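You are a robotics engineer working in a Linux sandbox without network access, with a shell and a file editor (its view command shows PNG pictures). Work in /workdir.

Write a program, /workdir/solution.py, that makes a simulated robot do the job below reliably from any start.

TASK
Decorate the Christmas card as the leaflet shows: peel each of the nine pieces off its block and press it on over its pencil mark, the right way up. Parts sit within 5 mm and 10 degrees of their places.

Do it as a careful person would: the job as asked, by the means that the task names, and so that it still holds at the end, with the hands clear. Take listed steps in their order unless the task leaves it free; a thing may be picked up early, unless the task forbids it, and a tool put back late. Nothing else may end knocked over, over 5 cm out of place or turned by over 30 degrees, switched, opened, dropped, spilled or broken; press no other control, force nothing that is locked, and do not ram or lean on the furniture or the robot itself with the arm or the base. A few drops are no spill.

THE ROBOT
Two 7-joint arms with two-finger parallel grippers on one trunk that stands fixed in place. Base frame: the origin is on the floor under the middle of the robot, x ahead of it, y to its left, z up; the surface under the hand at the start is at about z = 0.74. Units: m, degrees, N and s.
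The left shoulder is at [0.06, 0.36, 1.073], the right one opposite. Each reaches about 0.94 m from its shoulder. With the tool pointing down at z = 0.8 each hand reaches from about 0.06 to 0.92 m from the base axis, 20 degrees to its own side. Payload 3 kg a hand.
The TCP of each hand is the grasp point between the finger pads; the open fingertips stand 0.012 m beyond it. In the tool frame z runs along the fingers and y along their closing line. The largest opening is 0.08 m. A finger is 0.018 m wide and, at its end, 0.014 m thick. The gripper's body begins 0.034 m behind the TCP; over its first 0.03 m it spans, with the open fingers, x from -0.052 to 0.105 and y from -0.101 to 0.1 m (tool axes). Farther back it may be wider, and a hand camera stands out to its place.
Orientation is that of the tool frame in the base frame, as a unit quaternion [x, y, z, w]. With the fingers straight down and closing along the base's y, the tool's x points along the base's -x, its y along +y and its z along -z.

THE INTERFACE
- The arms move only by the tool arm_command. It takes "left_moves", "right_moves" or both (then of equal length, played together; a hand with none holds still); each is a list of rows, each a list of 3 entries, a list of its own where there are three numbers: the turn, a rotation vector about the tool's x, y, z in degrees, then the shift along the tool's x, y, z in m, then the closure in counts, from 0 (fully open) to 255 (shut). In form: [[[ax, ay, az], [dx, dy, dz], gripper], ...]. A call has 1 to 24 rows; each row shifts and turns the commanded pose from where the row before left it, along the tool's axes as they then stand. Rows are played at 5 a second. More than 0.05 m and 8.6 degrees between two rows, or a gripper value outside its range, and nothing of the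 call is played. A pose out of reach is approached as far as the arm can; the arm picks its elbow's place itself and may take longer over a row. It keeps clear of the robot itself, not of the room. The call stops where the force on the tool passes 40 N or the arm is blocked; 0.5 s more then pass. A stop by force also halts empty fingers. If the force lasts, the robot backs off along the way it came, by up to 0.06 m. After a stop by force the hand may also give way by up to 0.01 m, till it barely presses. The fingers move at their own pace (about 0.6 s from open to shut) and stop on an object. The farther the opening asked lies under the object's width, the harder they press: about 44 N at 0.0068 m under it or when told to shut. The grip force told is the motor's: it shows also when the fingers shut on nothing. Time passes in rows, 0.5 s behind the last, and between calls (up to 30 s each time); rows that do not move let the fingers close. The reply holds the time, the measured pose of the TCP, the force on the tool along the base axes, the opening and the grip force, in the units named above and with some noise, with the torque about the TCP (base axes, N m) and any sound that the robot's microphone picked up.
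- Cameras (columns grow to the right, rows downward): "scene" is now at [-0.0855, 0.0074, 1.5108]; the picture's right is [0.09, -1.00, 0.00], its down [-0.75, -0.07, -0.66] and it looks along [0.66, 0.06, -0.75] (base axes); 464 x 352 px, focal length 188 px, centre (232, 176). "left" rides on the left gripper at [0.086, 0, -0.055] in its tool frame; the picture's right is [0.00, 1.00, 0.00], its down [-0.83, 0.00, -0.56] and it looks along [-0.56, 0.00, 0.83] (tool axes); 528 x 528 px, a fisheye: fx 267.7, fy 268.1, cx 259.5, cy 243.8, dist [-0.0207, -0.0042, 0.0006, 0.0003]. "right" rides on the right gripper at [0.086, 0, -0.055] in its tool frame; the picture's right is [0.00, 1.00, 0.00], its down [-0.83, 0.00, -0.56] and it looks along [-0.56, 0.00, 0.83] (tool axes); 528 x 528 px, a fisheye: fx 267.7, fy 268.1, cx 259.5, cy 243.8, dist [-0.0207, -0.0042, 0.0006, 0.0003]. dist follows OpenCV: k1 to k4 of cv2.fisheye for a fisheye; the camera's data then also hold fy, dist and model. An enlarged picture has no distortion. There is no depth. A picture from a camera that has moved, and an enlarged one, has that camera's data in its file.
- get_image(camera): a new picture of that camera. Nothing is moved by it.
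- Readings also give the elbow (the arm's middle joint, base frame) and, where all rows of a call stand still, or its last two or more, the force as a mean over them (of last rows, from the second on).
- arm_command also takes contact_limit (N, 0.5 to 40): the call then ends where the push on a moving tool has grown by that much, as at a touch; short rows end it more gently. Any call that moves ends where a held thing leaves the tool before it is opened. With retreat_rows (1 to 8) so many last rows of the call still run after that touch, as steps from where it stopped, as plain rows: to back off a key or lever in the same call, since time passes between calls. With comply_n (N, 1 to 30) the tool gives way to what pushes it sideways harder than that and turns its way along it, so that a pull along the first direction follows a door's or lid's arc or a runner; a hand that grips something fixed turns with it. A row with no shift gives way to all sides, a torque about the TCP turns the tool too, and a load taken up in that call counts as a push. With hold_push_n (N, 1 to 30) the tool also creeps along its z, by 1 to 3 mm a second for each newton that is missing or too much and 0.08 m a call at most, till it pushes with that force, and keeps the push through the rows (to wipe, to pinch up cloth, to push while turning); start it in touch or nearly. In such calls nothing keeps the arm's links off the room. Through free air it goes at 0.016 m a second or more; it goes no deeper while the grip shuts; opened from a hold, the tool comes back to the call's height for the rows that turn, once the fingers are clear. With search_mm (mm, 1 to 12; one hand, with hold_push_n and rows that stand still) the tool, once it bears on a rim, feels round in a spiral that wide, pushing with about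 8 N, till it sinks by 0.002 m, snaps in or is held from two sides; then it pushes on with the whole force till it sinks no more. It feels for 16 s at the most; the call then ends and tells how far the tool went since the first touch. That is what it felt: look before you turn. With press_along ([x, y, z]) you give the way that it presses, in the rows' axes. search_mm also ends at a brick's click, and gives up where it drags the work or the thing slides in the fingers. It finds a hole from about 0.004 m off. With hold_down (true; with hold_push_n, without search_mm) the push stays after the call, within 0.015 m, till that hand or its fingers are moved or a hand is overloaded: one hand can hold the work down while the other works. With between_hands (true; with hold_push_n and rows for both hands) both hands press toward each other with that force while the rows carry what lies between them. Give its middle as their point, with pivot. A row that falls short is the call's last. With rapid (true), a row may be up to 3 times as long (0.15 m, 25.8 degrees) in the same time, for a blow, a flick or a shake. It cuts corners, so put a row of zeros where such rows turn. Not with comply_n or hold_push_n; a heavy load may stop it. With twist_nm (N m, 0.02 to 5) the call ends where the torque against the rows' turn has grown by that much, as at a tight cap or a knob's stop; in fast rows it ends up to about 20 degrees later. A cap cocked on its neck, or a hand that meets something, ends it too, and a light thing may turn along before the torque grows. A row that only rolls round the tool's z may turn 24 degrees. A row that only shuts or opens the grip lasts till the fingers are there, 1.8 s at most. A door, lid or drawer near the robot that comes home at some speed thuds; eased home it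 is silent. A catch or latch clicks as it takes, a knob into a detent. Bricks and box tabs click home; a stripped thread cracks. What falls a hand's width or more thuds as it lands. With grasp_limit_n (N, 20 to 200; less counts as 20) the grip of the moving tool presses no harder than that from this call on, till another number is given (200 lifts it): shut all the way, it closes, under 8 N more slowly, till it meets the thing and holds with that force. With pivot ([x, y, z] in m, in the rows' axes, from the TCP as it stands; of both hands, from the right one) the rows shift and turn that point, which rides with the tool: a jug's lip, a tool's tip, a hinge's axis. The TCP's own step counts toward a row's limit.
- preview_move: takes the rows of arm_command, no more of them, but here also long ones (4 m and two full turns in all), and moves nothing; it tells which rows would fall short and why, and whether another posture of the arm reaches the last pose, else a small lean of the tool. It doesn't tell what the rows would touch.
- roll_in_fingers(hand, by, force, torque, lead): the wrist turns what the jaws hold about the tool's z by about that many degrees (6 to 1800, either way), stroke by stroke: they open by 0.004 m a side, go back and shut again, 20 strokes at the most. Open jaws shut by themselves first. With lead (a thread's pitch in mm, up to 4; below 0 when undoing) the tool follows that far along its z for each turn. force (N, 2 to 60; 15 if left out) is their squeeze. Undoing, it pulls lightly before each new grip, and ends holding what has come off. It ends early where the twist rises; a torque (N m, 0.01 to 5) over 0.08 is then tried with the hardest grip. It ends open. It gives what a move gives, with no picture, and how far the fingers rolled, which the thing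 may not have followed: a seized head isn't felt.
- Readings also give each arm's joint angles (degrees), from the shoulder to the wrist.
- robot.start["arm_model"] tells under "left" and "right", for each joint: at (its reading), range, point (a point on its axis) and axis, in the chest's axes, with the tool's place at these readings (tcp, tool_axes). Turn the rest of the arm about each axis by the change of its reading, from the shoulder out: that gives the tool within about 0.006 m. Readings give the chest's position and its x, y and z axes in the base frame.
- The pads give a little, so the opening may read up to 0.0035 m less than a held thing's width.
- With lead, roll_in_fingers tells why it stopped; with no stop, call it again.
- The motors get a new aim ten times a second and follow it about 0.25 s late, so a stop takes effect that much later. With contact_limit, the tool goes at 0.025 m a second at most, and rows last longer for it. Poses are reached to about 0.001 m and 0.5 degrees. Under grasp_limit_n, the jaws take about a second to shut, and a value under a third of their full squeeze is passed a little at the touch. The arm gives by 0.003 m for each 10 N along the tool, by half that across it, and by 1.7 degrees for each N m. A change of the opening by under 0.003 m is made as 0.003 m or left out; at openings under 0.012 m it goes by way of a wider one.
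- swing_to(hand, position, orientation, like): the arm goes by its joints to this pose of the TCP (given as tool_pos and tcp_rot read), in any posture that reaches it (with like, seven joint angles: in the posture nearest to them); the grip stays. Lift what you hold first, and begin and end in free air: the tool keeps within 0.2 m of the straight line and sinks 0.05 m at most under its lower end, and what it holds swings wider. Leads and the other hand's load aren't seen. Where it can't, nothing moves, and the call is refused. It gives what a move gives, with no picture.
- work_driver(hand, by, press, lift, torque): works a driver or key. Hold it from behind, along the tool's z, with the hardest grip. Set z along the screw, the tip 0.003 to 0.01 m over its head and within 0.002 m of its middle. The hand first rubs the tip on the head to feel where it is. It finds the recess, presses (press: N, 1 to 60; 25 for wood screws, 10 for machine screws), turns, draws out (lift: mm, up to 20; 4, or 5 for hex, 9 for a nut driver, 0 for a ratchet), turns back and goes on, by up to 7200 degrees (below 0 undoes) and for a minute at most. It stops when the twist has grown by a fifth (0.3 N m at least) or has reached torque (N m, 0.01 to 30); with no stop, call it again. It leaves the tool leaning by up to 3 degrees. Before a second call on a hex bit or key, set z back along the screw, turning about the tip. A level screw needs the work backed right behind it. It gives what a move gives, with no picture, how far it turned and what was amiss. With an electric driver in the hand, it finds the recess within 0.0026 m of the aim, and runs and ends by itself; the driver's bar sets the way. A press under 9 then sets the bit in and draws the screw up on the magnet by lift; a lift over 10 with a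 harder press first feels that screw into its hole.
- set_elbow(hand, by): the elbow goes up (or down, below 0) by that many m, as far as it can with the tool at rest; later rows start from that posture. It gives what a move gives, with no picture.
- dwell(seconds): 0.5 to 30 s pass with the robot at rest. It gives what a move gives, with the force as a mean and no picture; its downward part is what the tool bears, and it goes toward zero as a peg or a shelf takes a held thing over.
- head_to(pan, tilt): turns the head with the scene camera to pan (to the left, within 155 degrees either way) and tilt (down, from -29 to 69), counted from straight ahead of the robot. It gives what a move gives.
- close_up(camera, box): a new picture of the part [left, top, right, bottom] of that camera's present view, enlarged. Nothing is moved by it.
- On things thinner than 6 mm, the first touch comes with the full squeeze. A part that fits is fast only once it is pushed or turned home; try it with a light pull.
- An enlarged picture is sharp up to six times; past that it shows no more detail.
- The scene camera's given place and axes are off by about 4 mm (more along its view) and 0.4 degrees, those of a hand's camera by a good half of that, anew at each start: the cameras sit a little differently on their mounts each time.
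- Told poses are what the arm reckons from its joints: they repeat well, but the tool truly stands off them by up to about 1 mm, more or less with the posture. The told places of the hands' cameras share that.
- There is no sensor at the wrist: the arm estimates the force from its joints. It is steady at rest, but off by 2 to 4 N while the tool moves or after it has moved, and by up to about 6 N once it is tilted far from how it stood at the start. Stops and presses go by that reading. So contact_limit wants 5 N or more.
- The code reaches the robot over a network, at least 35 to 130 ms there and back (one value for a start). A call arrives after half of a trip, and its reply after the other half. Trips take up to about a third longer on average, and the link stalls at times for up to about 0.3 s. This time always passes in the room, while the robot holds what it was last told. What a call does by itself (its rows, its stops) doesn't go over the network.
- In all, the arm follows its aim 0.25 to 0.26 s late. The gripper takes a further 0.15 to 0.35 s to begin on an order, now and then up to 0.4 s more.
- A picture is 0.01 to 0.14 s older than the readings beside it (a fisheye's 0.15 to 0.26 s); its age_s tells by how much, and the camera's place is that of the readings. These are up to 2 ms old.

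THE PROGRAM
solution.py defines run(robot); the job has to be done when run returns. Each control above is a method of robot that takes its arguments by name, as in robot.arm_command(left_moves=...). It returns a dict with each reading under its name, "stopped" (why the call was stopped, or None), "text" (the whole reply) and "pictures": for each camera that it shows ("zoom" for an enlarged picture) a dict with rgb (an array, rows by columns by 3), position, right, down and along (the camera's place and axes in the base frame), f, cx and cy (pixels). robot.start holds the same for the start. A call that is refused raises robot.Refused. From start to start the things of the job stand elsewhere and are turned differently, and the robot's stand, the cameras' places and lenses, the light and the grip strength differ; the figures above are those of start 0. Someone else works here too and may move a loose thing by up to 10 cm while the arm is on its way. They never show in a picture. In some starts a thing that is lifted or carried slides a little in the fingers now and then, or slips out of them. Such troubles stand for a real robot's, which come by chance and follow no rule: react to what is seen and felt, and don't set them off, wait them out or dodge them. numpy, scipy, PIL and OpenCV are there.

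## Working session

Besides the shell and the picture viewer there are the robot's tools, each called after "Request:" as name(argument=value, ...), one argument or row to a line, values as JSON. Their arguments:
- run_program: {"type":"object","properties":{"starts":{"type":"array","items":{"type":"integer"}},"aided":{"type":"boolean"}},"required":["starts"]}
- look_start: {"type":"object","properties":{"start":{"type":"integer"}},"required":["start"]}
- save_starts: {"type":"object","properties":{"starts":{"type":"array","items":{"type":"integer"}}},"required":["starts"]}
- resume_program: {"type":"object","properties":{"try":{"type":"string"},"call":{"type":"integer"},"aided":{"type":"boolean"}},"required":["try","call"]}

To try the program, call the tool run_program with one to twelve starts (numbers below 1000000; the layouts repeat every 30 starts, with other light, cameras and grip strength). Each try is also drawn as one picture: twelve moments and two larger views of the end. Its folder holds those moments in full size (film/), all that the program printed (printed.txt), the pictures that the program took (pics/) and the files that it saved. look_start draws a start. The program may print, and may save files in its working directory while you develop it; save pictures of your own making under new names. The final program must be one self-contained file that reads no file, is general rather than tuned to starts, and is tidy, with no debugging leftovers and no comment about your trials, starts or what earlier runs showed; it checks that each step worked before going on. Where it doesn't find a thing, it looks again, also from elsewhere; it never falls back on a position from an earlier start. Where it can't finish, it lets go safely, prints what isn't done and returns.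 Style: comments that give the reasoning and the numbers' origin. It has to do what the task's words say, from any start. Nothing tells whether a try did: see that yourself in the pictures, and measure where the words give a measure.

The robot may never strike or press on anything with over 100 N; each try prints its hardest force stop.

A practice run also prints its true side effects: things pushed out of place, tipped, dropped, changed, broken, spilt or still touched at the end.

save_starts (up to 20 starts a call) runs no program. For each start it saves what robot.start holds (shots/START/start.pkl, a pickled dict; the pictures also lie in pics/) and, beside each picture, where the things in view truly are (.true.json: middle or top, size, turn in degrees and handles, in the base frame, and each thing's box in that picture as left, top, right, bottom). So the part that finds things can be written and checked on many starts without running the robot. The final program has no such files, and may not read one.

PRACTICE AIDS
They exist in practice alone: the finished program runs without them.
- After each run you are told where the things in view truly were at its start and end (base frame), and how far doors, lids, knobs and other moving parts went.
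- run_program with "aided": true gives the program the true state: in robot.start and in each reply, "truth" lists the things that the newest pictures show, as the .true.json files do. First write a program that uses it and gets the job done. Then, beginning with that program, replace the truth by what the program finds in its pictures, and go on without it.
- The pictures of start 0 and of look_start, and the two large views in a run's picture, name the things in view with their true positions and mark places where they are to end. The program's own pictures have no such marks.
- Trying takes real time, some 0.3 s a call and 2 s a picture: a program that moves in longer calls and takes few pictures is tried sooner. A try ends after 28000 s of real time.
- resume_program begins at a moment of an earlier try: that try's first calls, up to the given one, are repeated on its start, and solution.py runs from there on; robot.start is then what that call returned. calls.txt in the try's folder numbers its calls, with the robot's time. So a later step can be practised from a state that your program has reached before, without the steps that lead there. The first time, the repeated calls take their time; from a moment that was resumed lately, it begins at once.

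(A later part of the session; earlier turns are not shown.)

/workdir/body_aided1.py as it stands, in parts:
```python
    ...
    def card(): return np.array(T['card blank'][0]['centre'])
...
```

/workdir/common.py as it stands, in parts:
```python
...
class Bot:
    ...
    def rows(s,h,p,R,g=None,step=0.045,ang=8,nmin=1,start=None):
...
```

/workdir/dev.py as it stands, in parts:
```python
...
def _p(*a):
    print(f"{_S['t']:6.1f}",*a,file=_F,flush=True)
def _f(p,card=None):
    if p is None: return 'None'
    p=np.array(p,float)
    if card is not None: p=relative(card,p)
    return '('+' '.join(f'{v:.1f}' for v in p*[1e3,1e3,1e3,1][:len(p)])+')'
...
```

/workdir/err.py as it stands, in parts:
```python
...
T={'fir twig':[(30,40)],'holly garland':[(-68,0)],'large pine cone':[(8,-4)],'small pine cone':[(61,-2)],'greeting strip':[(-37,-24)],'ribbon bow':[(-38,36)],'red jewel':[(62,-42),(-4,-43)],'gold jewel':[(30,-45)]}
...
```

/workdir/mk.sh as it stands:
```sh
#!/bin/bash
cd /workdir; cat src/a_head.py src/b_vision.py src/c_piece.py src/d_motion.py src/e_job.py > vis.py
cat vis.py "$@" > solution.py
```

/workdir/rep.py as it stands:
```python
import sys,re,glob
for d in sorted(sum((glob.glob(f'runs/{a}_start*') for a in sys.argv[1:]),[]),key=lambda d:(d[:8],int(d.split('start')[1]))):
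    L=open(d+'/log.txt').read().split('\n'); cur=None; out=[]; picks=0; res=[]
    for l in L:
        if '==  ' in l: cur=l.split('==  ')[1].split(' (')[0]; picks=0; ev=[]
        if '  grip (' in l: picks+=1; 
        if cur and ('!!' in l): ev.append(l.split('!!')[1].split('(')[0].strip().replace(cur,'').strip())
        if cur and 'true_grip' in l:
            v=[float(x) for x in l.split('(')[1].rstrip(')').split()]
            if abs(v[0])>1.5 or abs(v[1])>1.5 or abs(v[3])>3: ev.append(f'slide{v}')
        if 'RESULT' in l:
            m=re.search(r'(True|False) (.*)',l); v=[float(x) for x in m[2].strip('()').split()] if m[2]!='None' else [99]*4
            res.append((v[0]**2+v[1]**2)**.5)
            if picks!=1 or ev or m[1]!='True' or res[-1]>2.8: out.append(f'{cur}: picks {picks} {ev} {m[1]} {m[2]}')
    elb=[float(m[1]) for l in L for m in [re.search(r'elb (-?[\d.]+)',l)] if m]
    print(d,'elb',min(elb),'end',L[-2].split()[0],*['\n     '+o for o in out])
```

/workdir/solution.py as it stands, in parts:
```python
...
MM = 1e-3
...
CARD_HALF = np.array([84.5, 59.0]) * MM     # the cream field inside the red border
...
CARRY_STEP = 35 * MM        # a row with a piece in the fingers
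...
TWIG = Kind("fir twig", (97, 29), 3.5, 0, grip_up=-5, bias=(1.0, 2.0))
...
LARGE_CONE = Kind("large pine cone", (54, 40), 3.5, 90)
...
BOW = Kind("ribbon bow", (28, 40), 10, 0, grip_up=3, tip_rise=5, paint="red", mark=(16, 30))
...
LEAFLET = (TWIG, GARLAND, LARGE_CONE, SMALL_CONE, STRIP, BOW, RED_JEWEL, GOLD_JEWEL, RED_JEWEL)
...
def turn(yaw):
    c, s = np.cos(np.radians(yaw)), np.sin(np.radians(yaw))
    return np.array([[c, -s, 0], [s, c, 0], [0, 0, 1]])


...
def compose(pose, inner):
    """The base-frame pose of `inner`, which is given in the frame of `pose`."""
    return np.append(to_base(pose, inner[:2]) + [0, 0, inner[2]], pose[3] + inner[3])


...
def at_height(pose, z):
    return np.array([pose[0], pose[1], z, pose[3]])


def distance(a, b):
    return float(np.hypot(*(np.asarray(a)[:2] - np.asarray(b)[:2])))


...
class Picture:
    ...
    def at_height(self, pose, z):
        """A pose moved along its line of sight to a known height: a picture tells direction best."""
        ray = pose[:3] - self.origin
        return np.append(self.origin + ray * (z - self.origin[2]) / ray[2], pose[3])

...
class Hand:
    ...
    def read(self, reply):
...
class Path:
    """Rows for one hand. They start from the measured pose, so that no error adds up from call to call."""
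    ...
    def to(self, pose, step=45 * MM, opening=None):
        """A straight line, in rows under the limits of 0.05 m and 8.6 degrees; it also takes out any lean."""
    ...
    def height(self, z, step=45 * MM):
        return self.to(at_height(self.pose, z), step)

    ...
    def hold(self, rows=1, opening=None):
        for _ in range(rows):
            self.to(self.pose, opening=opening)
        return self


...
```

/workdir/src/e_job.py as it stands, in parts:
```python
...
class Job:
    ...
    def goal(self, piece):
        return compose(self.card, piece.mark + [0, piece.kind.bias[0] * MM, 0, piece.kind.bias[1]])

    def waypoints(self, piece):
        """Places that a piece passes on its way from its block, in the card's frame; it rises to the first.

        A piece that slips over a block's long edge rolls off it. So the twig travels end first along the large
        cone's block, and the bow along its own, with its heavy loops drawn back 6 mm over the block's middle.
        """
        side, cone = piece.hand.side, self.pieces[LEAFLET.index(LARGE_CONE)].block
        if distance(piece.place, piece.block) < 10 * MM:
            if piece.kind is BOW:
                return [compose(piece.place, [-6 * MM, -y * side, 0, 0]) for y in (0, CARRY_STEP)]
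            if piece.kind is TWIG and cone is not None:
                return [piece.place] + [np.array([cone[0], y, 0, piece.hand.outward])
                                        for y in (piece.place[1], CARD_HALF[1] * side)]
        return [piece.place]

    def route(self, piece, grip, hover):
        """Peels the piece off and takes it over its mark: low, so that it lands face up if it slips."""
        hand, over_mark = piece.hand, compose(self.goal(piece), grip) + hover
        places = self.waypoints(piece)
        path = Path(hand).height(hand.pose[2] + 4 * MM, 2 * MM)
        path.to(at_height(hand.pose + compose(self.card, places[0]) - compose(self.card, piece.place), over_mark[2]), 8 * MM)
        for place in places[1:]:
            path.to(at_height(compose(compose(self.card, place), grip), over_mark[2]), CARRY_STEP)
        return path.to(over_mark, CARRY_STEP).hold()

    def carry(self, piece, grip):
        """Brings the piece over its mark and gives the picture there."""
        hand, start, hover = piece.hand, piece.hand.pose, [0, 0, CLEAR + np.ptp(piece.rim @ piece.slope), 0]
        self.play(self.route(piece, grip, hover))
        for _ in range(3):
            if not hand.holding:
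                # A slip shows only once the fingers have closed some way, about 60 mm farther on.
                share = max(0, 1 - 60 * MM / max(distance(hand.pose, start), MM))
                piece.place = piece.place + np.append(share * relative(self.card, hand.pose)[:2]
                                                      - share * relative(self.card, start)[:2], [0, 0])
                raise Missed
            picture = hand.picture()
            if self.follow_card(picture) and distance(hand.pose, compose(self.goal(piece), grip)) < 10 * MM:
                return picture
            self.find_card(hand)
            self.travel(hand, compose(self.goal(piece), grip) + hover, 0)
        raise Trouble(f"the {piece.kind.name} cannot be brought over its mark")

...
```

```bash
cd /workdir && sed -n '/OUTCOME/,$p' runs/040_start0/log.txt | head -14 | cut -c1-190; grep -B7 -A4 "passed\|40 N" runs/040_start5/log.txt | cut -c1-250 | head -30; grep -B3 "OUTCOME" runs/040_start1/log.txt | tail -3 | cut -c1-200;  tail -12 runs/040_start1/log.txt | cut -c1-250
```

```text
  38.9 OUTCOME 1 -2 (-102.5 181.7 -2.0 -10.3) [0]
  38.9  grip (3.0 0.0 5.0 0.0) at (-34.8 36.4 5.0 -0.2) open 54.0 width 40.0 price 0.0 slope [-0. -0.]
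  40.4    play l 3 (-35.0 35.9 15.8 0.1) err (-0.2 -0.5 -0.2 0.3) F [-0.7, -0.1, 0.6] w 54.1 0.1 {'grasp_limit_n': 200}  elb -0.35 
  41.6    play l 3 (-34.5 35.7 5.0 -0.4) err (0.3 -0.7 0.0 -0.2) F [-0.2, -0.8, 0.4] w 54.1 0.0 {'contact_limit': 8}  elb -0.35 
  42.9    play l 1 (-34.5 35.8 5.0 -0.4) err (0.0 0.1 0.0 0.0) F [-0.3, -0.8, 0.4] w 39.5 16.7 {'grasp_limit_n': 20}  elb -0.35 
  47.7    play l 16 (-95.9 180.0 3.3 -10.4) err (0.8 0.2 0.3 -0.0) F [-0.3, -0.1, 2.1] w 47.1 0.0   elb -0.35 
  49.2    play l 4 (-40.3 180.6 62.3 -0.3) err (-0.6 0.2 -0.7 -0.2) F [-1.1, -1.8, 1.1] w 80.1 0.1 {'grasp_limit_n': 200}  elb -0.35 
  49.2   find ribbon bow #7 10 15 -> (-93.6 179.6 -2.0 -10.4) 0.46 0.03s TRUE (-88.0 178.1 -12.6 -10.0) tilt 90
  49.2   find ribbon bow #7 60 90 -> (-93.6 179.9 -2.0 -11.5) 0.46 0.17s TRUE (-88.0 178.1 -12.6 -10.0) tilt 90
  49.2   find ribbon bow #7 60 90 -> (-80.7 177.2 -2.0 168.9) 0.51 0.16s TRUE (-88.0 178.1 -12.6 -10.0) tilt 90
  49.2 !! NOT SIGHTED ribbon bow
  51.5    play l 6 (46.4 0.1 132.8 0.3) err (0.4 0.1 -0.2 0.3) F [-0.8, 0.2, 2.8] w 80.1 0.1 {'grasp_limit_n': 200}  elb -0.35 
  51.5 find_card left (610.9 11.8 762.6 0.0)
  54.0    play l 6 (-39.5 180.9 62.9 -0.4) err (0.2 0.6 -0.1 -0.3) F [0.0, -0.7, 0.9] w 80.1 0.0 {'grasp_limit_n': 200}  elb -0.35 
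 145.0   follow #22 True (459.7 59.5 758.3 0.1)
 145.0   find ribbon bow #22 10 15 -> (-36.8 39.0 0.0 4.7) 0.85 0.03s TRUE (-37.6 39.5 2.7 3.9) tilt 0
 145.0 OUTCOME 1 0 (-112.0 145.1 -11.0 -10.6) [0]
 145.0  grip (3.0 0.0 5.0 -0.0) at (-33.8 39.3 5.0 4.7) open 54.0 width 40.0 price 0.0 slope [-0. -0.]
 146.5    play l 3 (-34.2 38.9 16.9 4.6) err (-0.4 -0.4 0.9 -0.1) F [2.3, 1.5, -0.5] w 53.9 0.1 {'grasp_limit_n': 200}  elb -0.39 
 147.7    play l 3 (-33.4 39.5 4.4 4.6) err (0.4 0.2 -0.6 -0.1) F [3.4, 0.3, 0.2] w 53.9 0.0 {'contact_limit': 8}  elb -0.39 
 149.3    play l 1 (-33.3 39.5 4.5 4.6) err (0.1 0.0 0.1 0.0) F [3.3, 0.2, 0.1] w 39.1 19.9 {'grasp_limit_n': 20}  elb -0.39 
 152.9    play l 16 (-98.8 180.7 7.7 -9.5) err (-1.4 0.8 4.7 0.2) F [3.0, 0.4, 0.5] w 7.0 1.0  STOP stopped in row 16 (left hand): the force on the tool passed its limit at 40 N (the reading elb -0.39 ['stops so far: 1, the hardest at 40 N']
 154.9    play l 6 (61.8 300.6 98.8 -9.5) err (1.1 0.7 -1.2 0.0) F [1.9, -1.5, -1.6] w 0.0 15.5   elb -0.39 ['stops so far: 1, the hardest at 40 N']
 154.9 END
 142.1   follow #20 True (609.8 60.1 758.2 0.1)
 142.1   find ribbon bow #20 10 15 -> (-38.0 36.3 0.0 3.8) 0.94 0.03s TRUE (-38.7 35.9 2.8 4.9) tilt 0
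 142.1 OUTCOME 1 -1 (-107.7 181.6 -2.0 -8.2) [0]
 140.7    play l 7 (-39.1 35.2 5.3 5.0) err (0.6 0.0 0.3 0.3) F [0.7, 0.0, 0.2] w 43.2 0.0   elb -0.39 
 142.1    play l 4 (21.8 36.2 63.0 -0.2) err (-0.4 0.5 -0.0 -0.1) F [1.5, 0.0, 0.4] w 79.9 0.1 {'grasp_limit_n': 200}  elb -0.39 
 142.1   follow #20 True (609.8 60.1 758.2 0.1)
 142.1   find ribbon bow #20 10 15 -> (-38.0 36.3 0.0 3.8) 0.94 0.03s TRUE (-38.7 35.9 2.8 4.9) tilt 0
 142.1 OUTCOME 1 -1 (-107.7 181.6 -2.0 -8.2) [0]
 142.1  grip (3.0 0.0 5.0 0.0) at (-35.0 36.5 5.0 3.8) open 54.0 width 40.0 price 0.0 slope [-0. -0.]
 143.6    play l 3 (-35.0 35.9 15.9 4.1) err (0.0 -0.5 -0.1 0.3) F [1.0, 0.0, 1.3] w 54.1 0.0 {'grasp_limit_n': 200}  elb -0.39 
 144.8    play l 3 (-34.5 36.3 5.1 3.6) err (0.5 -0.1 0.1 -0.2) F [1.8, -1.7, -0.2] w 54.1 0.1 {'contact_limit': 8}  elb -0.39 
 146.1    play l 1 (-34.5 36.3 5.0 3.6) err (0.0 0.0 -0.1 0.0) F [1.4, -0.6, 0.9] w 39.4 17.1 {'grasp_limit_n': 20}  elb -0.39 
 148.3    play l 16 (-92.0 161.3 23.0 -6.9) err (8.6 -18.5 20.0 1.4) F [1.7, 1.0, 0.4] w 27.2 0.1  STOP stopped in row 8 (left hand): the held thing left the tool; the commanded pose is now the  elb -0.39 
 150.7    play l 5 (0.9 299.6 99.9 -6.9) err (0.3 -0.4 -0.0 -0.0) F [2.3, -0.5, 0.5] w 0.0 34.3   elb -0.39 
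 150.7 END
```

```bash
cd /workdir && python - <<'EOF'
p='src/e_job.py'; s=open(p).read()
old=s[s.index('    def waypoints(self'):s.index('    def carry(self')]
new='''    def waypoints(self, piece):
        """Places that a piece passes on its way from its block, in the card's frame; it rises to the first.

        A piece that slips over a block's long edge rolls off it. So the twig travels end first along the large
        cone's block, and the bow along its own, with its heavy loops drawn back 6 mm over the block's middle.
        """
        side, cone = piece.hand.side, self.pieces[LEAFLET.index(LARGE_CONE)].block
        if distance(piece.place, piece.block) > 10 * MM:
            return []
        if piece.kind is BOW:
            return [compose(piece.place, [-6 * MM, -y * side, 0, 0]) for y in (0, CARRY_STEP)]
        if piece.kind is TWIG and cone is not None:
            return [piece.place] + [np.array([cone[0], y, 0, piece.hand.outward])
                                    for y in (piece.place[1], CARD_HALF[1] * side)]
        return []

    def route(self, piece, grip, hover):
        """Peels the piece off and takes it over its mark: low, so that it lands face up if it slips."""
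        hand, over_mark = piece.hand, compose(self.goal(piece), grip) + hover
        poses = [compose(compose(self.card, place), grip) for place in self.waypoints(piece)] or [hand.pose]
        path = Path(hand).height(hand.pose[2] + 4 * MM, 2 * MM).to(at_height(poses[0], over_mark[2]), 8 * MM)
        for pose in poses[1:] + [over_mark]:
            path.to(at_height(pose, over_mark[2]), CARRY_STEP)
        return path.hold()

'''
open(p,'w').write(s.replace(old,new))
EOF
cat > exp_move.py <<'EOF'

# ---------------- experiment: the board seems to be moved (the hands are shifted the other way, the readings corrected)
class _Moved:
    def __init__(s,r):
        s._r=r; s.R=np.eye(3); s.t=np.zeros(3); s.n=0; s.raw=r.start
        s.rng=np.random.default_rng(int(abs(r.start['left_tool_pos'][0]*1e7+r.start['right_tool_pos'][1]*1e8)))
        s.when=sorted([int(s.rng.integers(0,22)),int(s.rng.integers(22,60)),int(s.rng.integers(60,100))])
    def fix(s,r):
        s.raw=r; r=dict(r)
        for h in ('left','right'):
            if h+'_tool_pos' in r:
                r[h+'_tool_pos']=s.R@np.array(r[h+'_tool_pos'])+s.t
                r[h+'_tcp_rot']=(Rotation.from_matrix(s.R)*Rotation.from_quat(r[h+'_tcp_rot'])).as_quat()
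        P={}
        for k,p in (r.get('pictures') or {}).items():
            p=dict(p); p['position']=s.R@np.array(p['position'])+s.t
            for a in ('right','down','along'): p[a]=s.R@np.array(p[a])
            P[k]=p
        r['pictures']=P
        if r.get('truth'):
            r['truth']=[dict(t,centre=list(s.R@np.array(t['centre'])+s.t),yaw=t['yaw']+np.degrees(np.arctan2(s.R[1,0],s.R[0,0]))) for t in r['truth']]
        return r
    def shift(s,last):
        job=_S.get('job'); c=job.card[:3] if job else np.array([0.55,0,0.76])
        a=s.rng.uniform(0,2*np.pi); d=s.rng.choice([0.01,0.03,0.06,0.1])*np.array([0.5*np.cos(a),np.sin(a),0])
        if np.linalg.norm(s.R@c*0+s.t+d)>0.12: d=-d
        th=s.rng.choice([0,0,-6,6]); G=turn(th); g=c+d-G@c
        R=G@s.R; t=G@s.t+g; moves={}
        for h in ('left','right'):
            p=np.array(last[h+'_tool_pos']); Q=Rotation.from_quat(last[h+'_tcp_rot']).as_matrix()
            p2=R.T@(s.R@p+s.t-t); rows=[]; Qi=Q
            for i in range(3):
                Qn=turn(-th/3)@Qi
                rows.append([Rotation.from_matrix(Qi.T@Qn).as_rotvec(degrees=True).tolist(),(Qi.T@(p2-p)/3).tolist(),s.clos.get(h,0)]); Qi=Qn
            moves[h+'_moves']=rows+[[[0,0,0],[0,0,0],s.clos.get(h,0)]]
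        r=s._r.arm_command(**moves); s.R,s.t=R,t
        _p('!! BOARD MOVED',_f(np.append(d,th))); return r
    clos={}; pos={}
    def arm_command(s,**k):
        r=s._r.arm_command(**k); s.n+=1
        for h in ('left','right'):
            if h+'_moves' in k: s.clos[h]=k[h+'_moves'][-1][2]
        s.pos.update({q:r[q] for q in r if q.endswith(('tool_pos','tcp_rot'))})
        high=all(s.pos[h+'_tool_pos'][2]>0.786 for h in ('left','right'))
        if s.when and s.n>s.when[0] and high and not r['stopped']:
            s.when.pop(0); r=s.shift(s.pos)
        return s.fix(r)
    def __getattr__(s,n):
        a=getattr(s._r,n)
        if n in ('get_image','head_to'): return lambda **k: s.fix(a(**k))
        return a
_run2=run
def run(robot):
    m=_Moved(robot); m.pos.update({q:robot.start[q] for q in robot.start if q.endswith(('tool_pos','tcp_rot'))}); _run2(m)
EOF
./mk.sh dev.py exp_move.py; python -c "import ast;ast.parse(open('solution.py').read())"; cat err.py
```

```text
import sys,re,glob,pickle,numpy as np
from vis import *
T={'fir twig':[(30,40)],'holly garland':[(-68,0)],'large pine cone':[(8,-4)],'small pine cone':[(61,-2)],'greeting strip':[(-37,-24)],'ribbon bow':[(-38,36)],'red jewel':[(62,-42),(-4,-43)],'gold jewel':[(30,-45)]}
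E={k:[] for k in T}; A={k:[] for k in T}
for d in sum((glob.glob(f'runs/{a}_start*') for a in sys.argv[1:]),[]):
    L=pickle.load(open(d+'/log.pkl','rb')); i=None
    for l in open(d+'/log.txt'):
        m=re.search(r'find .* #(\d+)',l)
        if m: i=int(m[1])
        m=re.search(r'RESULT (.*) True \((.*)\)',l)
        if m and L[i]['truth']:
            tr=L[i]['truth']; c=[t for t in tr if t['name']=='card blank']
            if not c: continue
            c=np.array([*c[0]['centre'],c[0]['yaw']+90]); 
            offs=[np.append(to_local(c,np.array(t['centre']))/MM-g,wrap(t['yaw']+90-c[3])) for t in tr if t['name'].endswith(m[1]) for g in T[m[1]]]
            o=min(offs,key=lambda o:np.hypot(*o[:2])); me=np.array(m[2].split(),float)[[0,1,3]]
            E[m[1]].append(me-o); A[m[1]].append(o)
np.set_printoptions(precision=1,suppress=True)
for k in T:
    e=np.array(E[k]); a=np.array(A[k]); print(f'{k:16}',len(e),'meas-true mean',e.mean(0),'sd',e.std(0),'| true mean',a.mean(0),'sd',a.std(0),'max',np.hypot(a[:,0],a[:,1]).max().round(1),np.abs(a[:,2]).max().round(1))
print(c)
```

Request:
run_program(
  starts=[6,7,8,9,10,11],
  aided=true,
)

```text
start 6: the program ran to its end; ended at 309 s after 205 calls; force stops 0; side effects: none; picture: runs/041_start6/film.png
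truly, at the start (base frame, m): fir twig middle [0.64, 0.125, 0.761], turned -90.0 degrees; holly garland middle [0.515, -0.275, 0.761], turned -90.0 degrees; large pine cone middle [0.67, 0.055, 0.761], turned -110.0 degrees; small pine cone middle [0.58, 0.055, 0.761], turned -65.0 degrees; greeting strip middle [0.58, -0.275, 0.761], turned -84.0 degrees; wired ribbon bow middle [0.51, 0.09, 0.764], turned -100.0 degrees; red jewel middle [0.655, -0.275, 0.762], turned -90.0 degrees; gold jewel middle [0.655, -0.23, 0.762], turned -90.0 degrees; red jewel middle [0.655, -0.32, 0.762], turned -90.0 degrees; card blank middle [0.61, -0.09, 0.76], turned -90.0 degrees; teal project board middle [0.6, -0.09, 0.751], turned -90.0 degrees; leaflet middle [0.894, 0.0, 0.873], turned -100.0 degrees
truly, at the end (base frame, m): fir twig middle [0.639, -0.049, 0.763], turned -88.0 degrees; holly garland middle [0.542, -0.09, 0.763], turned -90.0 degrees; large pine cone middle [0.619, -0.093, 0.763], turned -90.0 degrees; small pine cone middle [0.67, -0.093, 0.763], turned -91.0 degrees; greeting strip middle [0.572, -0.113, 0.763], turned -90.0 degrees; wired ribbon bow middle [0.572, -0.054, 0.766], turned -90.0 degrees; red jewel middle [0.605, -0.134, 0.764], turned -90.0 degrees; gold jewel middle [0.639, -0.136, 0.764], turned -90.0 degrees; red jewel middle [0.671, -0.132, 0.764], turned -91.0 degrees; card blank middle [0.61, -0.09, 0.76], turned -90.0 degrees; teal project board middle [0.6, -0.09, 0.751], turned -90.0 degrees; leaflet middle [0.894, 0.0, 0.873], turned -100.0 degrees; folded red t-shirt middle [0.595, 0.606, 0.771], turned -89.0 degrees; folded red t-shirt middle [0.605, 0.61, 0.75], turned -91.0 degrees
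All nine pieces are on their marks.

start 7: the program ran to its end; ended at 267 s after 192 calls; force stops 0; side effects: none; picture: runs/041_start7/film.png
truly, at the start (base frame, m): fir twig middle [0.54, 0.125, 0.761], turned -90.0 degrees; holly garland middle [0.415, -0.275, 0.761], turned -90.0 degrees; large pine cone middle [0.57, 0.055, 0.761], turned -110.0 degrees; small pine cone middle [0.48, 0.055, 0.761], turned -65.0 degrees; greeting strip middle [0.48, -0.275, 0.761], turned -84.0 degrees; wired ribbon bow middle [0.41, 0.09, 0.764], turned -100.0 degrees; red jewel middle [0.555, -0.275, 0.762], turned -90.0 degrees; gold jewel middle [0.555, -0.23, 0.762], turned -90.0 degrees; red jewel middle [0.555, -0.32, 0.762], turned -90.0 degrees; leaflet middle [0.781, -0.04, 0.873], turned -94.0 degrees; card blank middle [0.51, -0.09, 0.76], turned -90.0 degrees; teal project board middle [0.5, -0.09, 0.751], turned -90.0 degrees
truly, at the end (base frame, m): fir twig middle [0.539, -0.048, 0.763], turned -88.0 degrees; holly garland middle [0.442, -0.09, 0.763], turned -90.0 degrees; large pine cone middle [0.517, -0.093, 0.763], turned -90.0 degrees; small pine cone middle [0.571, -0.093, 0.763], turned -91.0 degrees; greeting strip middle [0.472, -0.113, 0.763], turned -91.0 degrees; wired ribbon bow middle [0.471, -0.053, 0.766], turned -89.0 degrees; red jewel middle [0.504, -0.134, 0.764], turned -90.0 degrees; gold jewel middle [0.539, -0.135, 0.764], turned -90.0 degrees; red jewel middle [0.571, -0.132, 0.764], turned -90.0 degrees; card blank middle [0.509, -0.089, 0.76], turned -90.0 degrees; teal project board middle [0.5, -0.09, 0.751], turned -90.0 degrees; leaflet middle [0.781, -0.04, 0.873], turned -94.0 degrees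; folded red t-shirt middle [0.495, 0.605, 0.771], turned -89.0 degrees; folded red t-shirt middle [0.505, 0.609, 0.75], turned -91.0 degrees
All nine pieces are on their marks.

start 8: the program ran to its end; ended at 280 s after 199 calls; force stops 0; side effects: none; picture: runs/041_start8/film.png
truly, at the start (base frame, m): fir twig middle [0.54, 0.225, 0.761], turned -90.0 degrees; holly garland middle [0.415, -0.175, 0.761], turned -90.0 degrees; large pine cone middle [0.57, 0.155, 0.761], turned -110.0 degrees; small pine cone middle [0.48, 0.155, 0.761], turned -65.0 degrees; greeting strip middle [0.48, -0.175, 0.761], turned -84.0 degrees; wired ribbon bow middle [0.41, 0.19, 0.764], turned -100.0 degrees; red jewel middle [0.555, -0.175, 0.762], turned -90.0 degrees; gold jewel middle [0.555, -0.13, 0.762], turned -90.0 degrees; red jewel middle [0.555, -0.22, 0.762], turned -90.0 degrees; leaflet middle [0.806, -0.014, 0.873], turned -94.0 degrees; card blank middle [0.51, 0.01, 0.76], turned -90.0 degrees; teal project board middle [0.5, 0.01, 0.751], turned -90.0 degrees
truly, at the end (base frame, m): fir twig middle [0.542, 0.052, 0.763], turned -88.0 degrees; holly garland middle [0.443, 0.011, 0.763], turned -91.0 degrees; large pine cone middle [0.517, 0.007, 0.763], turned -90.0 degrees; small pine cone middle [0.572, 0.008, 0.763], turned -90.0 degrees; greeting strip middle [0.474, -0.013, 0.763], turned -89.0 degrees; wired ribbon bow middle [0.473, 0.047, 0.766], turned -90.0 degrees; red jewel middle [0.573, -0.032, 0.764], turned -89.0 degrees; gold jewel middle [0.54, -0.035, 0.764], turned -90.0 degrees; red jewel middle [0.508, -0.033, 0.764], turned -90.0 degrees; card blank middle [0.511, 0.011, 0.76], turned -90.0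 degrees; teal project board middle [0.5, 0.011, 0.751], turned -90.0 degrees; folded red t-shirt middle [0.495, 0.706, 0.771], turned -89.0 degrees; leaflet middle [0.806, -0.014, 0.873], turned -94.0 degrees; folded red t-shirt middle [0.505, 0.71, 0.75], turned -91.0 degrees
All nine pieces are on their marks.

start 9: the program ran to its end; ended at 270 s after 198 calls; force stops 0; side effects: none; picture: runs/041_start9/film.png
truly, at the start (base frame, m): fir twig middle [0.54, 0.175, 0.761], turned -90.0 degrees; holly garland middle [0.415, -0.225, 0.761], turned -90.0 degrees; large pine cone middle [0.57, 0.105, 0.761], turned -110.0 degrees; small pine cone middle [0.48, 0.105, 0.761], turned -65.0 degrees; greeting strip middle [0.48, -0.225, 0.761], turned -84.0 degrees; wired ribbon bow middle [0.41, 0.14, 0.764], turned -100.0 degrees; red jewel middle [0.555, -0.225, 0.762], turned -90.0 degrees; gold jewel middle [0.555, -0.18, 0.762], turned -90.0 degrees; red jewel middle [0.555, -0.27, 0.762], turned -90.0 degrees; card blank middle [0.51, -0.04, 0.76], turned -90.0 degrees; teal project board middle [0.5, -0.04, 0.751], turned -90.0 degrees; leaflet middle [0.798, -0.059, 0.873], turned -102.0 degrees
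truly, at the end (base frame, m): fir twig middle [0.539, 0.001, 0.763], turned -89.0 degrees; holly garland middle [0.441, -0.039, 0.763], turned -91.0 degrees; large pine cone middle [0.517, -0.043, 0.763], turned -90.0 degrees; small pine cone middle [0.57, -0.042, 0.763], turned -91.0 degrees; greeting strip middle [0.472, -0.062, 0.763], turned -90.0 degrees; wired ribbon bow middle [0.472, -0.003, 0.766], turned -92.0 degrees; red jewel middle [0.569, -0.082, 0.764], turned -90.0 degrees; gold jewel middle [0.538, -0.085, 0.764], turned -90.0 degrees; red jewel middle [0.504, -0.084, 0.764], turned -90.0 degrees; card blank middle [0.509, -0.039, 0.76], turned -90.0 degrees; teal project board middle [0.5, -0.039, 0.751], turned -90.0 degrees; leaflet middle [0.798, -0.059, 0.873], turned -102.0 degrees; folded red t-shirt middle [0.495, 0.656, 0.771], turned -89.0 degrees; folded red t-shirt middle [0.505, 0.66, 0.75], turned -91.0 degrees
All nine pieces are on their marks.

start 10: the program ran to its end; ended at 265 s after 192 calls; force stops 0; side effects: none; picture: runs/041_start10/film.png
truly, at the start (base frame, m): fir twig middle [0.49, 0.225, 0.761], turned -90.0 degrees; holly garland middle [0.365, -0.175, 0.761], turned -90.0 degrees; large pine cone middle [0.52, 0.155, 0.761], turned -110.0 degrees; small pine cone middle [0.43, 0.155, 0.761], turned -65.0 degrees; greeting strip middle [0.43, -0.175, 0.761], turned -84.0 degrees; wired ribbon bow middle [0.36, 0.19, 0.764], turned -100.0 degrees; red jewel middle [0.505, -0.175, 0.762], turned -90.0 degrees; gold jewel middle [0.505, -0.13, 0.762], turned -90.0 degrees; red jewel middle [0.505, -0.22, 0.762], turned -90.0 degrees; card blank middle [0.46, 0.01, 0.76], turned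 -90.0 degrees; leaflet middle [0.734, 0.011, 0.873], turned -83.0 degrees; teal project board middle [0.45, 0.01, 0.751], turned -90.0 degrees
truly, at the end (base frame, m): fir twig middle [0.489, 0.052, 0.763], turned -87.0 degrees; holly garland middle [0.392, 0.009, 0.763], turned -90.0 degrees; large pine cone middle [0.468, 0.008, 0.763], turned -90.0 degrees; small pine cone middle [0.521, 0.007, 0.763], turned -92.0 degrees; greeting strip middle [0.422, -0.013, 0.763], turned -89.0 degrees; wired ribbon bow middle [0.421, 0.046, 0.766], turned -92.0 degrees; red jewel middle [0.522, -0.032, 0.764], turned -89.0 degrees; gold jewel middle [0.49, -0.035, 0.764], turned -90.0 degrees; red jewel middle [0.456, -0.034, 0.764], turned -90.0 degrees; card blank middle [0.46, 0.01, 0.76], turned -90.0 degrees; teal project board middle [0.45, 0.01, 0.751], turned -90.0 degrees; leaflet middle [0.734, 0.011, 0.873], turned -83.0 degrees; folded red t-shirt middle [0.445, 0.705, 0.771], turned -89.0 degrees; folded red t-shirt middle [0.455, 0.71, 0.75], turned -91.0 degrees
All nine pieces are on their marks.

start 11: the program ran to its end; ended at 313 s after 210 calls; force stops 0; side effects: none; picture: runs/041_start11/film.png
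truly, at the start (base frame, m): fir twig middle [0.64, 0.225, 0.761], turned -90.0 degrees; holly garland middle [0.515, -0.175, 0.761], turned -90.0 degrees; large pine cone middle [0.67, 0.155, 0.761], turned -110.0 degrees; small pine cone middle [0.58, 0.155, 0.761], turned -65.0 degrees; greeting strip middle [0.58, -0.175, 0.761], turned -84.0 degrees; wired ribbon bow middle [0.51, 0.19, 0.764], turned -100.0 degrees; red jewel middle [0.655, -0.175, 0.762], turned -90.0 degrees; gold jewel middle [0.655, -0.13, 0.762], turned -90.0 degrees; red jewel middle [0.655, -0.22, 0.762], turned -90.0 degrees; card blank middle [0.61, 0.01, 0.76], turned -90.0 degrees; teal project board middle [0.6, 0.01, 0.751], turned -90.0 degrees; leaflet middle [0.901, 0.046, 0.873], turned -83.0 degrees
truly, at the end (base frame, m): fir twig middle [0.642, 0.052, 0.763], turned -88.0 degrees; holly garland middle [0.542, 0.011, 0.763], turned -90.0 degrees; large pine cone middle [0.618, 0.007, 0.763], turned -88.0 degrees; small pine cone middle [0.671, 0.007, 0.763], turned -89.0 degrees; greeting strip middle [0.574, -0.013, 0.763], turned -90.0 degrees; wired ribbon bow middle [0.573, 0.046, 0.766], turned -91.0 degrees; red jewel middle [0.672, -0.032, 0.764], turned -81.0 degrees; gold jewel middle [0.641, -0.035, 0.764], turned -90.0 degrees; red jewel middle [0.607, -0.034, 0.764], turned -90.0 degrees; card blank middle [0.61, 0.011, 0.76], turned -90.0 degrees; teal project board middle [0.6, 0.01, 0.751], turned -90.0 degrees; leaflet middle [0.901, 0.046, 0.873], turned -83.0 degrees; folded red t-shirt middle [0.595, 0.705, 0.771], turned -89.0 degrees; folded red t-shirt middle [0.605, 0.709, 0.75], turned -91.0 degrees
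All nine pieces are on their marks.
```

```bash
cd /workdir && python rep.py 041; grep -B1 -A3 "BOARD MOVED" runs/041_start*/log.txt | sed 's/runs.041_//; s/.log.txt//' | cut -c1-125
```

```text
runs/041_start6 elb -0.37 end 308.6 
     holly garland: picks 1 ['BOARD MOVED', 'slide[1.4, -31.6, 0.0, 5.0]'] True (-0.4 -1.0 0.0 0.4) 
     greeting strip: picks 1 ['BOARD MOVED', 'NOT SIGHTED'] True (-0.2 0.2 0.0 0.2)
runs/041_start7 elb -0.38 end 266.8 
     large pine cone: picks 1 ['BOARD MOVED'] True (-0.3 0.3 0.0 -0.0) 
     small pine cone: picks 1 ['slide[1.9, -0.5, 0.0, -0.3]'] True (0.8 -2.2 0.0 -0.3)
runs/041_start8 elb -0.37 end 279.5 
     holly garland: picks 1 ['slide[-1.1, 1.6, 0.0, -0.1]', 'BOARD MOVED'] True (0.8 -0.5 0.0 -0.6) 
     ribbon bow: picks 1 ['slide[1.7, -0.4, 0.0, -0.3]'] True (0.5 0.2 0.0 -0.1)
runs/041_start9 elb -0.34 end 270.0 
     large pine cone: picks 1 ['BOARD MOVED', 'NOT SIGHTED'] True (-0.6 0.2 0.0 -0.0)
runs/041_start10 elb -0.44 end 264.7 
     fir twig: picks 1 ['slide[-0.2, 1.6, 0.0, -0.4]'] True (-0.5 1.0 0.0 2.6) 
     large pine cone: picks 1 ['BOARD MOVED', 'slide[0.6, -2.0, 0.0, 1.5]'] True (0.2 1.7 0.0 0.2) 
     small pine cone: picks 1 ['slide[-0.2, 1.5, 0.0, 4.7]'] True (0.5 -1.3 0.0 -0.0) 
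     greeting strip: picks 1 ['BOARD MOVED'] True (-1.0 0.3 0.0 0.2)
runs/041_start11 elb -0.4 end 312.6 
     holly garland: picks 1 ['BOARD MOVED'] True (0.1 -0.2 0.0 -0.3) 
     greeting strip: picks 1 ['slide[1.6, 1.0, 0.0, -0.2]'] True (0.8 0.2 0.0 -0.2) 
     ribbon bow: picks 1 ['slide[1.7, -1.1, 0.0, -0.2]'] True (0.9 -0.7 0.0 -1.1) 
     red jewel: picks 3 ['BOARD MOVED', 'MISSED pick'] True (-0.0 -0.6 0.0 0.0)
start10-  26.1    play l 1 (0.2 -0.2 0.7 0.3) err (-0.1 -0.1 -0.3 -0.0) F [2.0, 0.2, -0.9] w 30.1 0.0   elb -0.38 
start10:  26.1 !! BOARD MOVED (-9.3 57.1 0.0 0.0)
start10-  29.6    play l 8 (42.1 -43.3 62.4 -45.1) err (-0.4 -1.0 -0.7 -0.3) F [0.3, -1.3, 0.2] w 80.0 0.1 {'grasp_limit_n': 
start10-  31.7    play l 7 (1.1 -52.7 98.7 -89.8) err (0.9 0.3 0.7 0.0) F [-0.5, -0.8, 0.6] w 80.0 0.0 {'grasp_limit_n': 200}
start10-  34.9    play l 12 (45.7 0.9 133.2 0.3) err (-0.3 0.8 0.2 0.1) F [2.0, -0.9, -0.2] w 80.0 0.0 {'grasp_limit_n': 200}
--
start10- 126.2  grip (0.0 0.0 0.5 -90.0) at (59.3 142.9 -1.5 -110.3) open 67.0 width 53.0 price 0.0 slope [0. 0.]
start10: 126.2 !! BOARD MOVED (5.0 0.5 0.0 0.0)
start10- 129.3    play l 4 (59.0 143.4 15.9 -110.1) err (-0.3 0.5 -0.1 0.2) F [0.7, -0.2, -0.5] w 66.7 0.1 {'grasp_limit_n': 
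start10- 130.7    play l 4 (60.1 142.4 -1.3 -110.2) err (0.8 -0.5 0.2 0.1) F [0.2, -2.3, 0.4] w 66.7 0.0 {'contact_limit': 8}
start10- 132.0    play l 1 (59.8 142.6 -1.4 -110.2) err (-0.3 0.2 -0.1 -0.0) F [-1.0, -0.9, 0.9] w 52.5 20.2 {'grasp_limit_n'
--
start10- 170.4    play r 1 (-30.5 -182.8 -1.2 6.0) err (0.0 -0.3 0.0 -0.1) F [-2.9, -0.3, 2.5] w 61.1 13.6 {'grasp_limit_n': 
start10: 170.4 !! BOARD MOVED (13.7 -12.4 0.0 -6.0)
start10- 174.6    play r 11 (-36.4 -23.7 17.0 -0.3) err (0.4 0.1 0.4 -0.3) F [-2.4, 0.1, 0.0] w 61.0 19.5   elb -0.31 
start10- 174.6   follow #37 True (469.4 55.8 763.4 -5.8)
start10- 176.5    play r 6 (46.0 4.8 132.5 5.7) err (0.2 0.1 -0.5 -0.2) F [-1.3, 0.1, 0.4] w 61.0 19.8   elb -0.32 
--
start11-  51.0   find red jewel #9 10 15 -> (45.0 -232.0 -2.0 0.0) 0.99 0.01s TRUE (44.9 -231.2 -0.2 -0.1) tilt 0
start11:  51.0 !! BOARD MOVED (-4.9 -2.2 0.0 6.0)
start11-  54.1    play r 4 (45.3 -82.0 63.5 90.0) err (-0.2 -0.2 0.5 0.1) F [-0.1, 0.5, -0.3] w 79.7 0.0 {'grasp_limit_n': 20
start11-  54.1   find gold jewel #10 10 15 -> (55.2 -139.2 -2.0 0.0) 0.9 0.01s TRUE (54.6 -137.9 -0.2 5.9) tilt 0
start11-  55.5    play r 3 (45.5 -127.7 62.7 90.0) err (0.1 -0.5 -0.3 0.1) F [0.7, 0.6, -0.8] w 79.7 0.0 {'grasp_limit_n': 20
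--
start11-  93.0 ==  holly garland (-95.2 -188.2 -2.0 0.2) (-68.0 0.0 0.0 0.0)
start11:  93.0 !! BOARD MOVED (-30.0 1.1 0.0 -6.0)
start11-  97.7    play r 12 (-88.0 -127.9 61.5 83.8) err (0.8 0.6 -1.5 -0.2) F [-1.2, 1.0, -0.7] w 79.7 0.2 {'grasp_limit_n':
start11-  97.7   find holly garland #21 10 15 -> (-94.6 -183.0 -7.0 0.1) 0.22 0.09s TRUE (-142.6 -170.8 -0.2 -6.0) tilt 0
start11-  97.7   find holly garland #21 60 90 -> (-142.8 -172.3 -1.6 -5.9) 0.99 0.51s TRUE (-142.6 -170.8 -0.2 -6.0) tilt 0
--
start11- 216.9  grip (0.0 -0.0 0.0 30.0) at (46.6 -231.3 -2.0 30.0) open 25.5 width 11.5 price 0.8 slope [0. 0.]
start11: 216.9 !! BOARD MOVED (-3.7 -6.7 0.0 6.0)
start11- 220.9    play r 9 (47.0 -231.9 15.9 29.9) err (0.4 -0.6 -0.1 -0.1) F [1.4, 1.7, 0.1] w 25.3 0.1 {'grasp_limit_n': 20
start11- 222.3    play r 4 (46.4 -231.2 -1.9 30.1) err (-0.2 0.2 0.1 0.1) F [0.0, 0.5, -0.2] w 25.3 0.1 {'contact_limit': 8} 
start11- 223.8    play r 1 (46.0 -231.1 -2.3 30.1) err (-0.4 0.1 -0.4 -0.0) F [0.0, 0.9, -0.6] w 0.0 34.0 {'grasp_limit_n': 2
--
start6-  31.7 CALIB left (611.0 -89.8 765.1 0.3) tip 8.4 mount [-2.2  3.1 -3.6] [ 0.09  0.57 -0.06] [1.02 1.02 0.96]
start6:  31.7 !! BOARD MOVED (5.4 28.0 0.0 0.0)
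start6-  35.3    play l 6 (0.4 134.1 131.6 -90.3) err (0.7 0.1 -1.4 0.0) F [0.3, -0.8, -0.5] w 79.8 0.1 {'grasp_limit_n': 200
start6-  37.2    play r 5 (0.9 -133.2 132.7 89.6) err (0.7 0.8 -0.3 -0.2) F [1.0, -1.2, 0.5] w 79.8 0.1 {'grasp_limit_n': 200
start6-  37.2   find fir twig #7 140 90 -> (36.2 242.7 -2.0 0.0) 0.86 0.99s TRUE (35.7 242.5 -6.1 -0.3) tilt 0
--
start6- 103.1  grip (0.0 0.0 0.5 90.0) at (-95.8 -185.1 -1.5 90.0) open 37.0 width 23.0 price 0.0 slope [0. 0.]
start6: 103.1 !! BOARD MOVED (4.6 28.6 0.0 0.0)
start6- 108.2    play r 12 (-94.3 -185.7 15.1 90.4) err (1.5 -0.6 -1.0 0.4) F [1.2, 0.3, -1.6] w 36.7 0.1 {'grasp_limit_n': 2
start6- 109.6    play r 4 (-96.2 -185.1 -1.9 89.9) err (-0.4 0.0 -0.4 -0.1) F [0.9, -0.7, 0.3] w 36.7 0.0 {'contact_limit': 8
start6- 110.9    play r 1 (-96.6 -184.8 -1.6 89.9) err (-0.4 0.3 0.2 0.0) F [1.2, 0.2, 0.6] w 22.0 16.0 {'grasp_limit_n': 20}
--
start6- 197.9    play r 7 (-37.3 -23.8 0.5 0.0) err (0.2 -0.4 -0.1 -0.1) F [1.9, 0.5, 0.1] w 65.1 0.1   elb -0.24 
start6: 197.9 !! BOARD MOVED (-22.9 -88.9 0.0 0.0)
start6- 201.1    play r 4 (24.4 -24.6 63.6 -0.1) err (1.4 -0.6 0.6 0.0) F [2.3, -0.3, -1.5] w 80.1 0.0 {'grasp_limit_n': 200}
start6- 201.1   follow #43 False (618.9 -34.2 765.1 0.1)
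start6- 201.1 !! NOT SIGHTED greeting strip
--
start7-  13.5    play r 8 (42.3 42.2 63.0 45.2) err (-0.0 -0.2 -0.0 0.2) F [-2.0, -1.7, 1.2] w 80.0 0.0 {'grasp_limit_n': 200
start7:  13.5 !! BOARD MOVED (22.5 -39.8 0.0 -6.0)
start7-  17.0    play r 7 (-0.4 53.1 98.6 89.8) err (-0.4 0.1 0.6 -0.2) F [-1.5, -0.2, 0.6] w 80.0 0.1 {'grasp_limit_n': 200}
start7-  20.1    play r 12 (47.2 0.2 132.3 0.1) err (1.2 0.1 -0.7 0.1) F [-1.6, -0.9, 1.3] w 80.0 0.0 {'grasp_limit_n': 200} 
start7-  20.1 find_card right (529.8 -130.2 761.9 -5.9)
--
start7-  70.2   find red jewel #14 10 15 -> (45.9 -186.2 -2.0 0.0) 0.99 0.01s TRUE (45.4 -185.4 -2.9 0.0) tilt 0
start7:  70.2 !! BOARD MOVED (15.7 94.9 0.0 -6.0)
start7-  74.8    play r 12 (30.5 -180.8 64.0 6.0) err (0.4 0.2 1.0 -0.1) F [-0.5, 0.2, 1.4] w 80.0 0.1 {'grasp_limit_n': 200}
start7-  74.8   find greeting strip #15 10 15 -> (-29.0 -197.0 -2.0 28.7) 0.19 0.07s TRUE (-43.2 -85.3 -2.9 0.0) tilt 0
start7-  74.8   find greeting strip #15 60 90 -> (27.2 -187.3 -2.0 84.8) 0.55 0.28s TRUE (-43.2 -85.3 -2.9 0.0) tilt 0
--
start7- 137.4    play l 1 (59.6 145.7 -1.1 -110.5) err (-0.5 0.2 0.0 -0.2) F [-0.9, 0.7, 0.6] w 52.3 18.6 {'grasp_limit_n': 2
start7: 137.4 !! BOARD MOVED (4.1 -5.6 -0.0 -6.0)
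start7- 141.7    play l 11 (8.5 -4.5 15.7 -90.3) err (0.5 -0.3 -0.9 -0.3) F [-0.3, 1.0, 0.9] w 52.3 18.7   elb -0.38 
start7- 141.7   follow #31 True (552.3 -39.2 761.9 -18.1)
start7- 141.7   find large pine cone #31 12 15 -> (4.0 -0.1 15.4 5.9) 0.98 0.04s TRUE (4.5 -0.5 14.1 6.1) tilt 0
--
start8-  26.9    play l 1 (-0.1 0.6 1.4 -0.2) err (0.3 -0.1 0.1 0.0) F [-2.1, -0.2, -0.4] w 30.4 0.1   elb -0.37 
start8:  26.9 !! BOARD MOVED (48.7 -22.3 0.0 6.0)
start8-  31.2    play l 8 (42.3 -42.5 63.3 -44.8) err (-0.1 -0.1 0.3 0.2) F [1.5, -1.2, 0.3] w 79.9 0.0 {'grasp_limit_n': 200
start8-  33.3    play l 7 (0.2 -52.7 97.9 -90.3) err (0.2 0.3 -0.1 -0.3) F [0.2, 0.1, -1.7] w 79.9 0.0 {'grasp_limit_n': 200}
start8-  36.4    play l 12 (45.3 -0.3 132.8 0.2) err (-0.7 -0.3 -0.2 0.2) F [0.2, -1.9, -0.8] w 79.9 0.1 {'grasp_limit_n': 20
--
start8-  43.6    play l 1 (0.0 -0.1 3.2 -5.7) err (-0.1 -0.0 0.1 -0.0) F [-0.2, -1.0, -1.1] w 30.1 0.0   elb -0.34 
start8:  43.6 !! BOARD MOVED (2.2 9.0 0.0 6.0)
start8-  47.2    play l 8 (38.1 -46.5 62.5 -50.8) err (0.1 -0.0 -0.5 0.0) F [0.1, 1.7, -0.2] w 79.7 0.0 {'grasp_limit_n': 200
start8-  49.3    play l 7 (-4.9 -52.5 97.6 -96.1) err (0.4 0.2 -0.4 -0.3) F [0.7, -1.3, -0.3] w 79.7 0.0 {'grasp_limit_n': 20
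start8-  52.4    play l 12 (44.6 -4.3 133.5 -5.5) err (-1.2 0.2 0.5 0.3) F [-1.6, -0.3, -0.5] w 79.7 0.0 {'grasp_limit_n': 20
--
start8- 141.1    play r 6 (-65.9 -0.4 3.3 77.8) err (0.8 0.4 4.8 0.0) F [-1.0, -2.6, 13.0] w 0.0 24.5   elb -0.24 
start8: 141.1 !! BOARD MOVED (29.8 7.0 -0.0 -6.0)
start8- 143.9    play r 4 (-54.6 57.3 57.5 77.8) err (-0.4 -0.9 -5.5 0.1) F [2.5, 1.4, 1.0] w 79.7 0.1 {'grasp_limit_n': 200}
start8- 143.9   follow #30 True (591.2 2.6 763.3 6.1)
start8- 143.9   find holly garland #30 10 15 -> (-66.8 -0.5 -0.1 -0.6) 0.96 0.07s TRUE (-67.5 1.0 -2.3 -1.1) tilt 0
--
start9-  25.5    play l 1 (0.4 -0.2 4.4 0.4) err (0.1 0.0 0.4 0.0) F [-1.1, 0.4, -1.9] w 29.6 0.1   elb -0.33 
start9:  25.5 !! BOARD MOVED (29.8 -7.0 0.0 0.0)
start9-  29.0    play l 8 (42.1 -42.2 62.5 -45.0) err (-0.5 0.1 -0.5 -0.2) F [-0.9, 0.3, 0.4] w 80.0 0.0 {'grasp_limit_n': 20
start9-  31.1    play l 7 (0.5 -53.2 97.6 -90.0) err (0.4 -0.2 -0.4 -0.2) F [0.9, 0.3, -1.1] w 80.0 0.1 {'grasp_limit_n': 200
start9-  34.1    play l 12 (46.0 0.4 133.2 0.3) err (-0.0 0.3 0.2 0.1) F [-0.5, -0.3, -1.0] w 80.0 0.0 {'grasp_limit_n': 200}
--
start9-  65.7   find gold jewel #13 10 15 -> (43.7 -140.8 -2.0 0.0) 0.95 0.01s TRUE (44.3 -140.7 -1.0 -0.3) tilt 0
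start9:  65.7 !! BOARD MOVED (-41.9 -54.5 0.0 -6.0)
start9-  68.5    play r 4 (43.2 -170.8 63.3 89.5) err (-0.3 0.6 0.3 -0.2) F [0.4, 3.3, -1.8] w 80.0 0.0 {'grasp_limit_n': 200
start9-  68.5   find red jewel #14 10 15 -> (33.1 -231.4 -2.0 0.0) 0.5 0.01s TRUE (-17.9 -243.5 -1.0 -6.3) tilt 0
start9-  68.5   find red jewel #14 60 90 -> (-19.1 -243.7 -2.0 0.0) 0.97 0.02s TRUE (-17.9 -243.5 -1.0 -6.3) tilt 0
--
start9- 143.6    play l 6 (7.9 -3.7 3.0 -84.2) err (0.6 0.0 4.6 -0.0) F [-4.6, 2.3, 11.8] w 0.0 23.3   elb -0.27 
start9: 143.6 !! BOARD MOVED (1.8 29.8 0.0 -6.0)
start9- 146.8    play l 4 (13.4 -63.8 57.2 -84.3) err (0.1 -0.3 -5.9 -0.1) F [-1.4, 0.1, 0.6] w 80.0 0.0 {'grasp_limit_n': 20
start9- 146.8   follow #33 False (498.7 -101.3 760.0 -5.8)
start9- 146.8 !! NOT SIGHTED large pine cone
```

```bash
cd /workdir && ls v | head -50; ls runs | head -8; find runs -name "*zoom*.png" | head
```

```text
a.png
b.png
fing.png
ortho.png
panels.png
sides.png
002_start1
004_start0
005_start0
006_start0
007_start0
008_start0
009_start0
010_start0
runs/017_start0/pics/106_zoom.png
runs/017_start0/pics/104_zoom.png
runs/006_start0/pics/022_zoom.png
runs/006_start0/pics/029_zoom.png
runs/006_start0/pics/020_zoom.png
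runs/006_start0/pics/016_zoom.png
runs/006_start0/pics/032_zoom.png
runs/006_start0/pics/041_zoom.png
runs/006_start0/pics/038_zoom.png
runs/006_start0/pics/006_zoom.png
```

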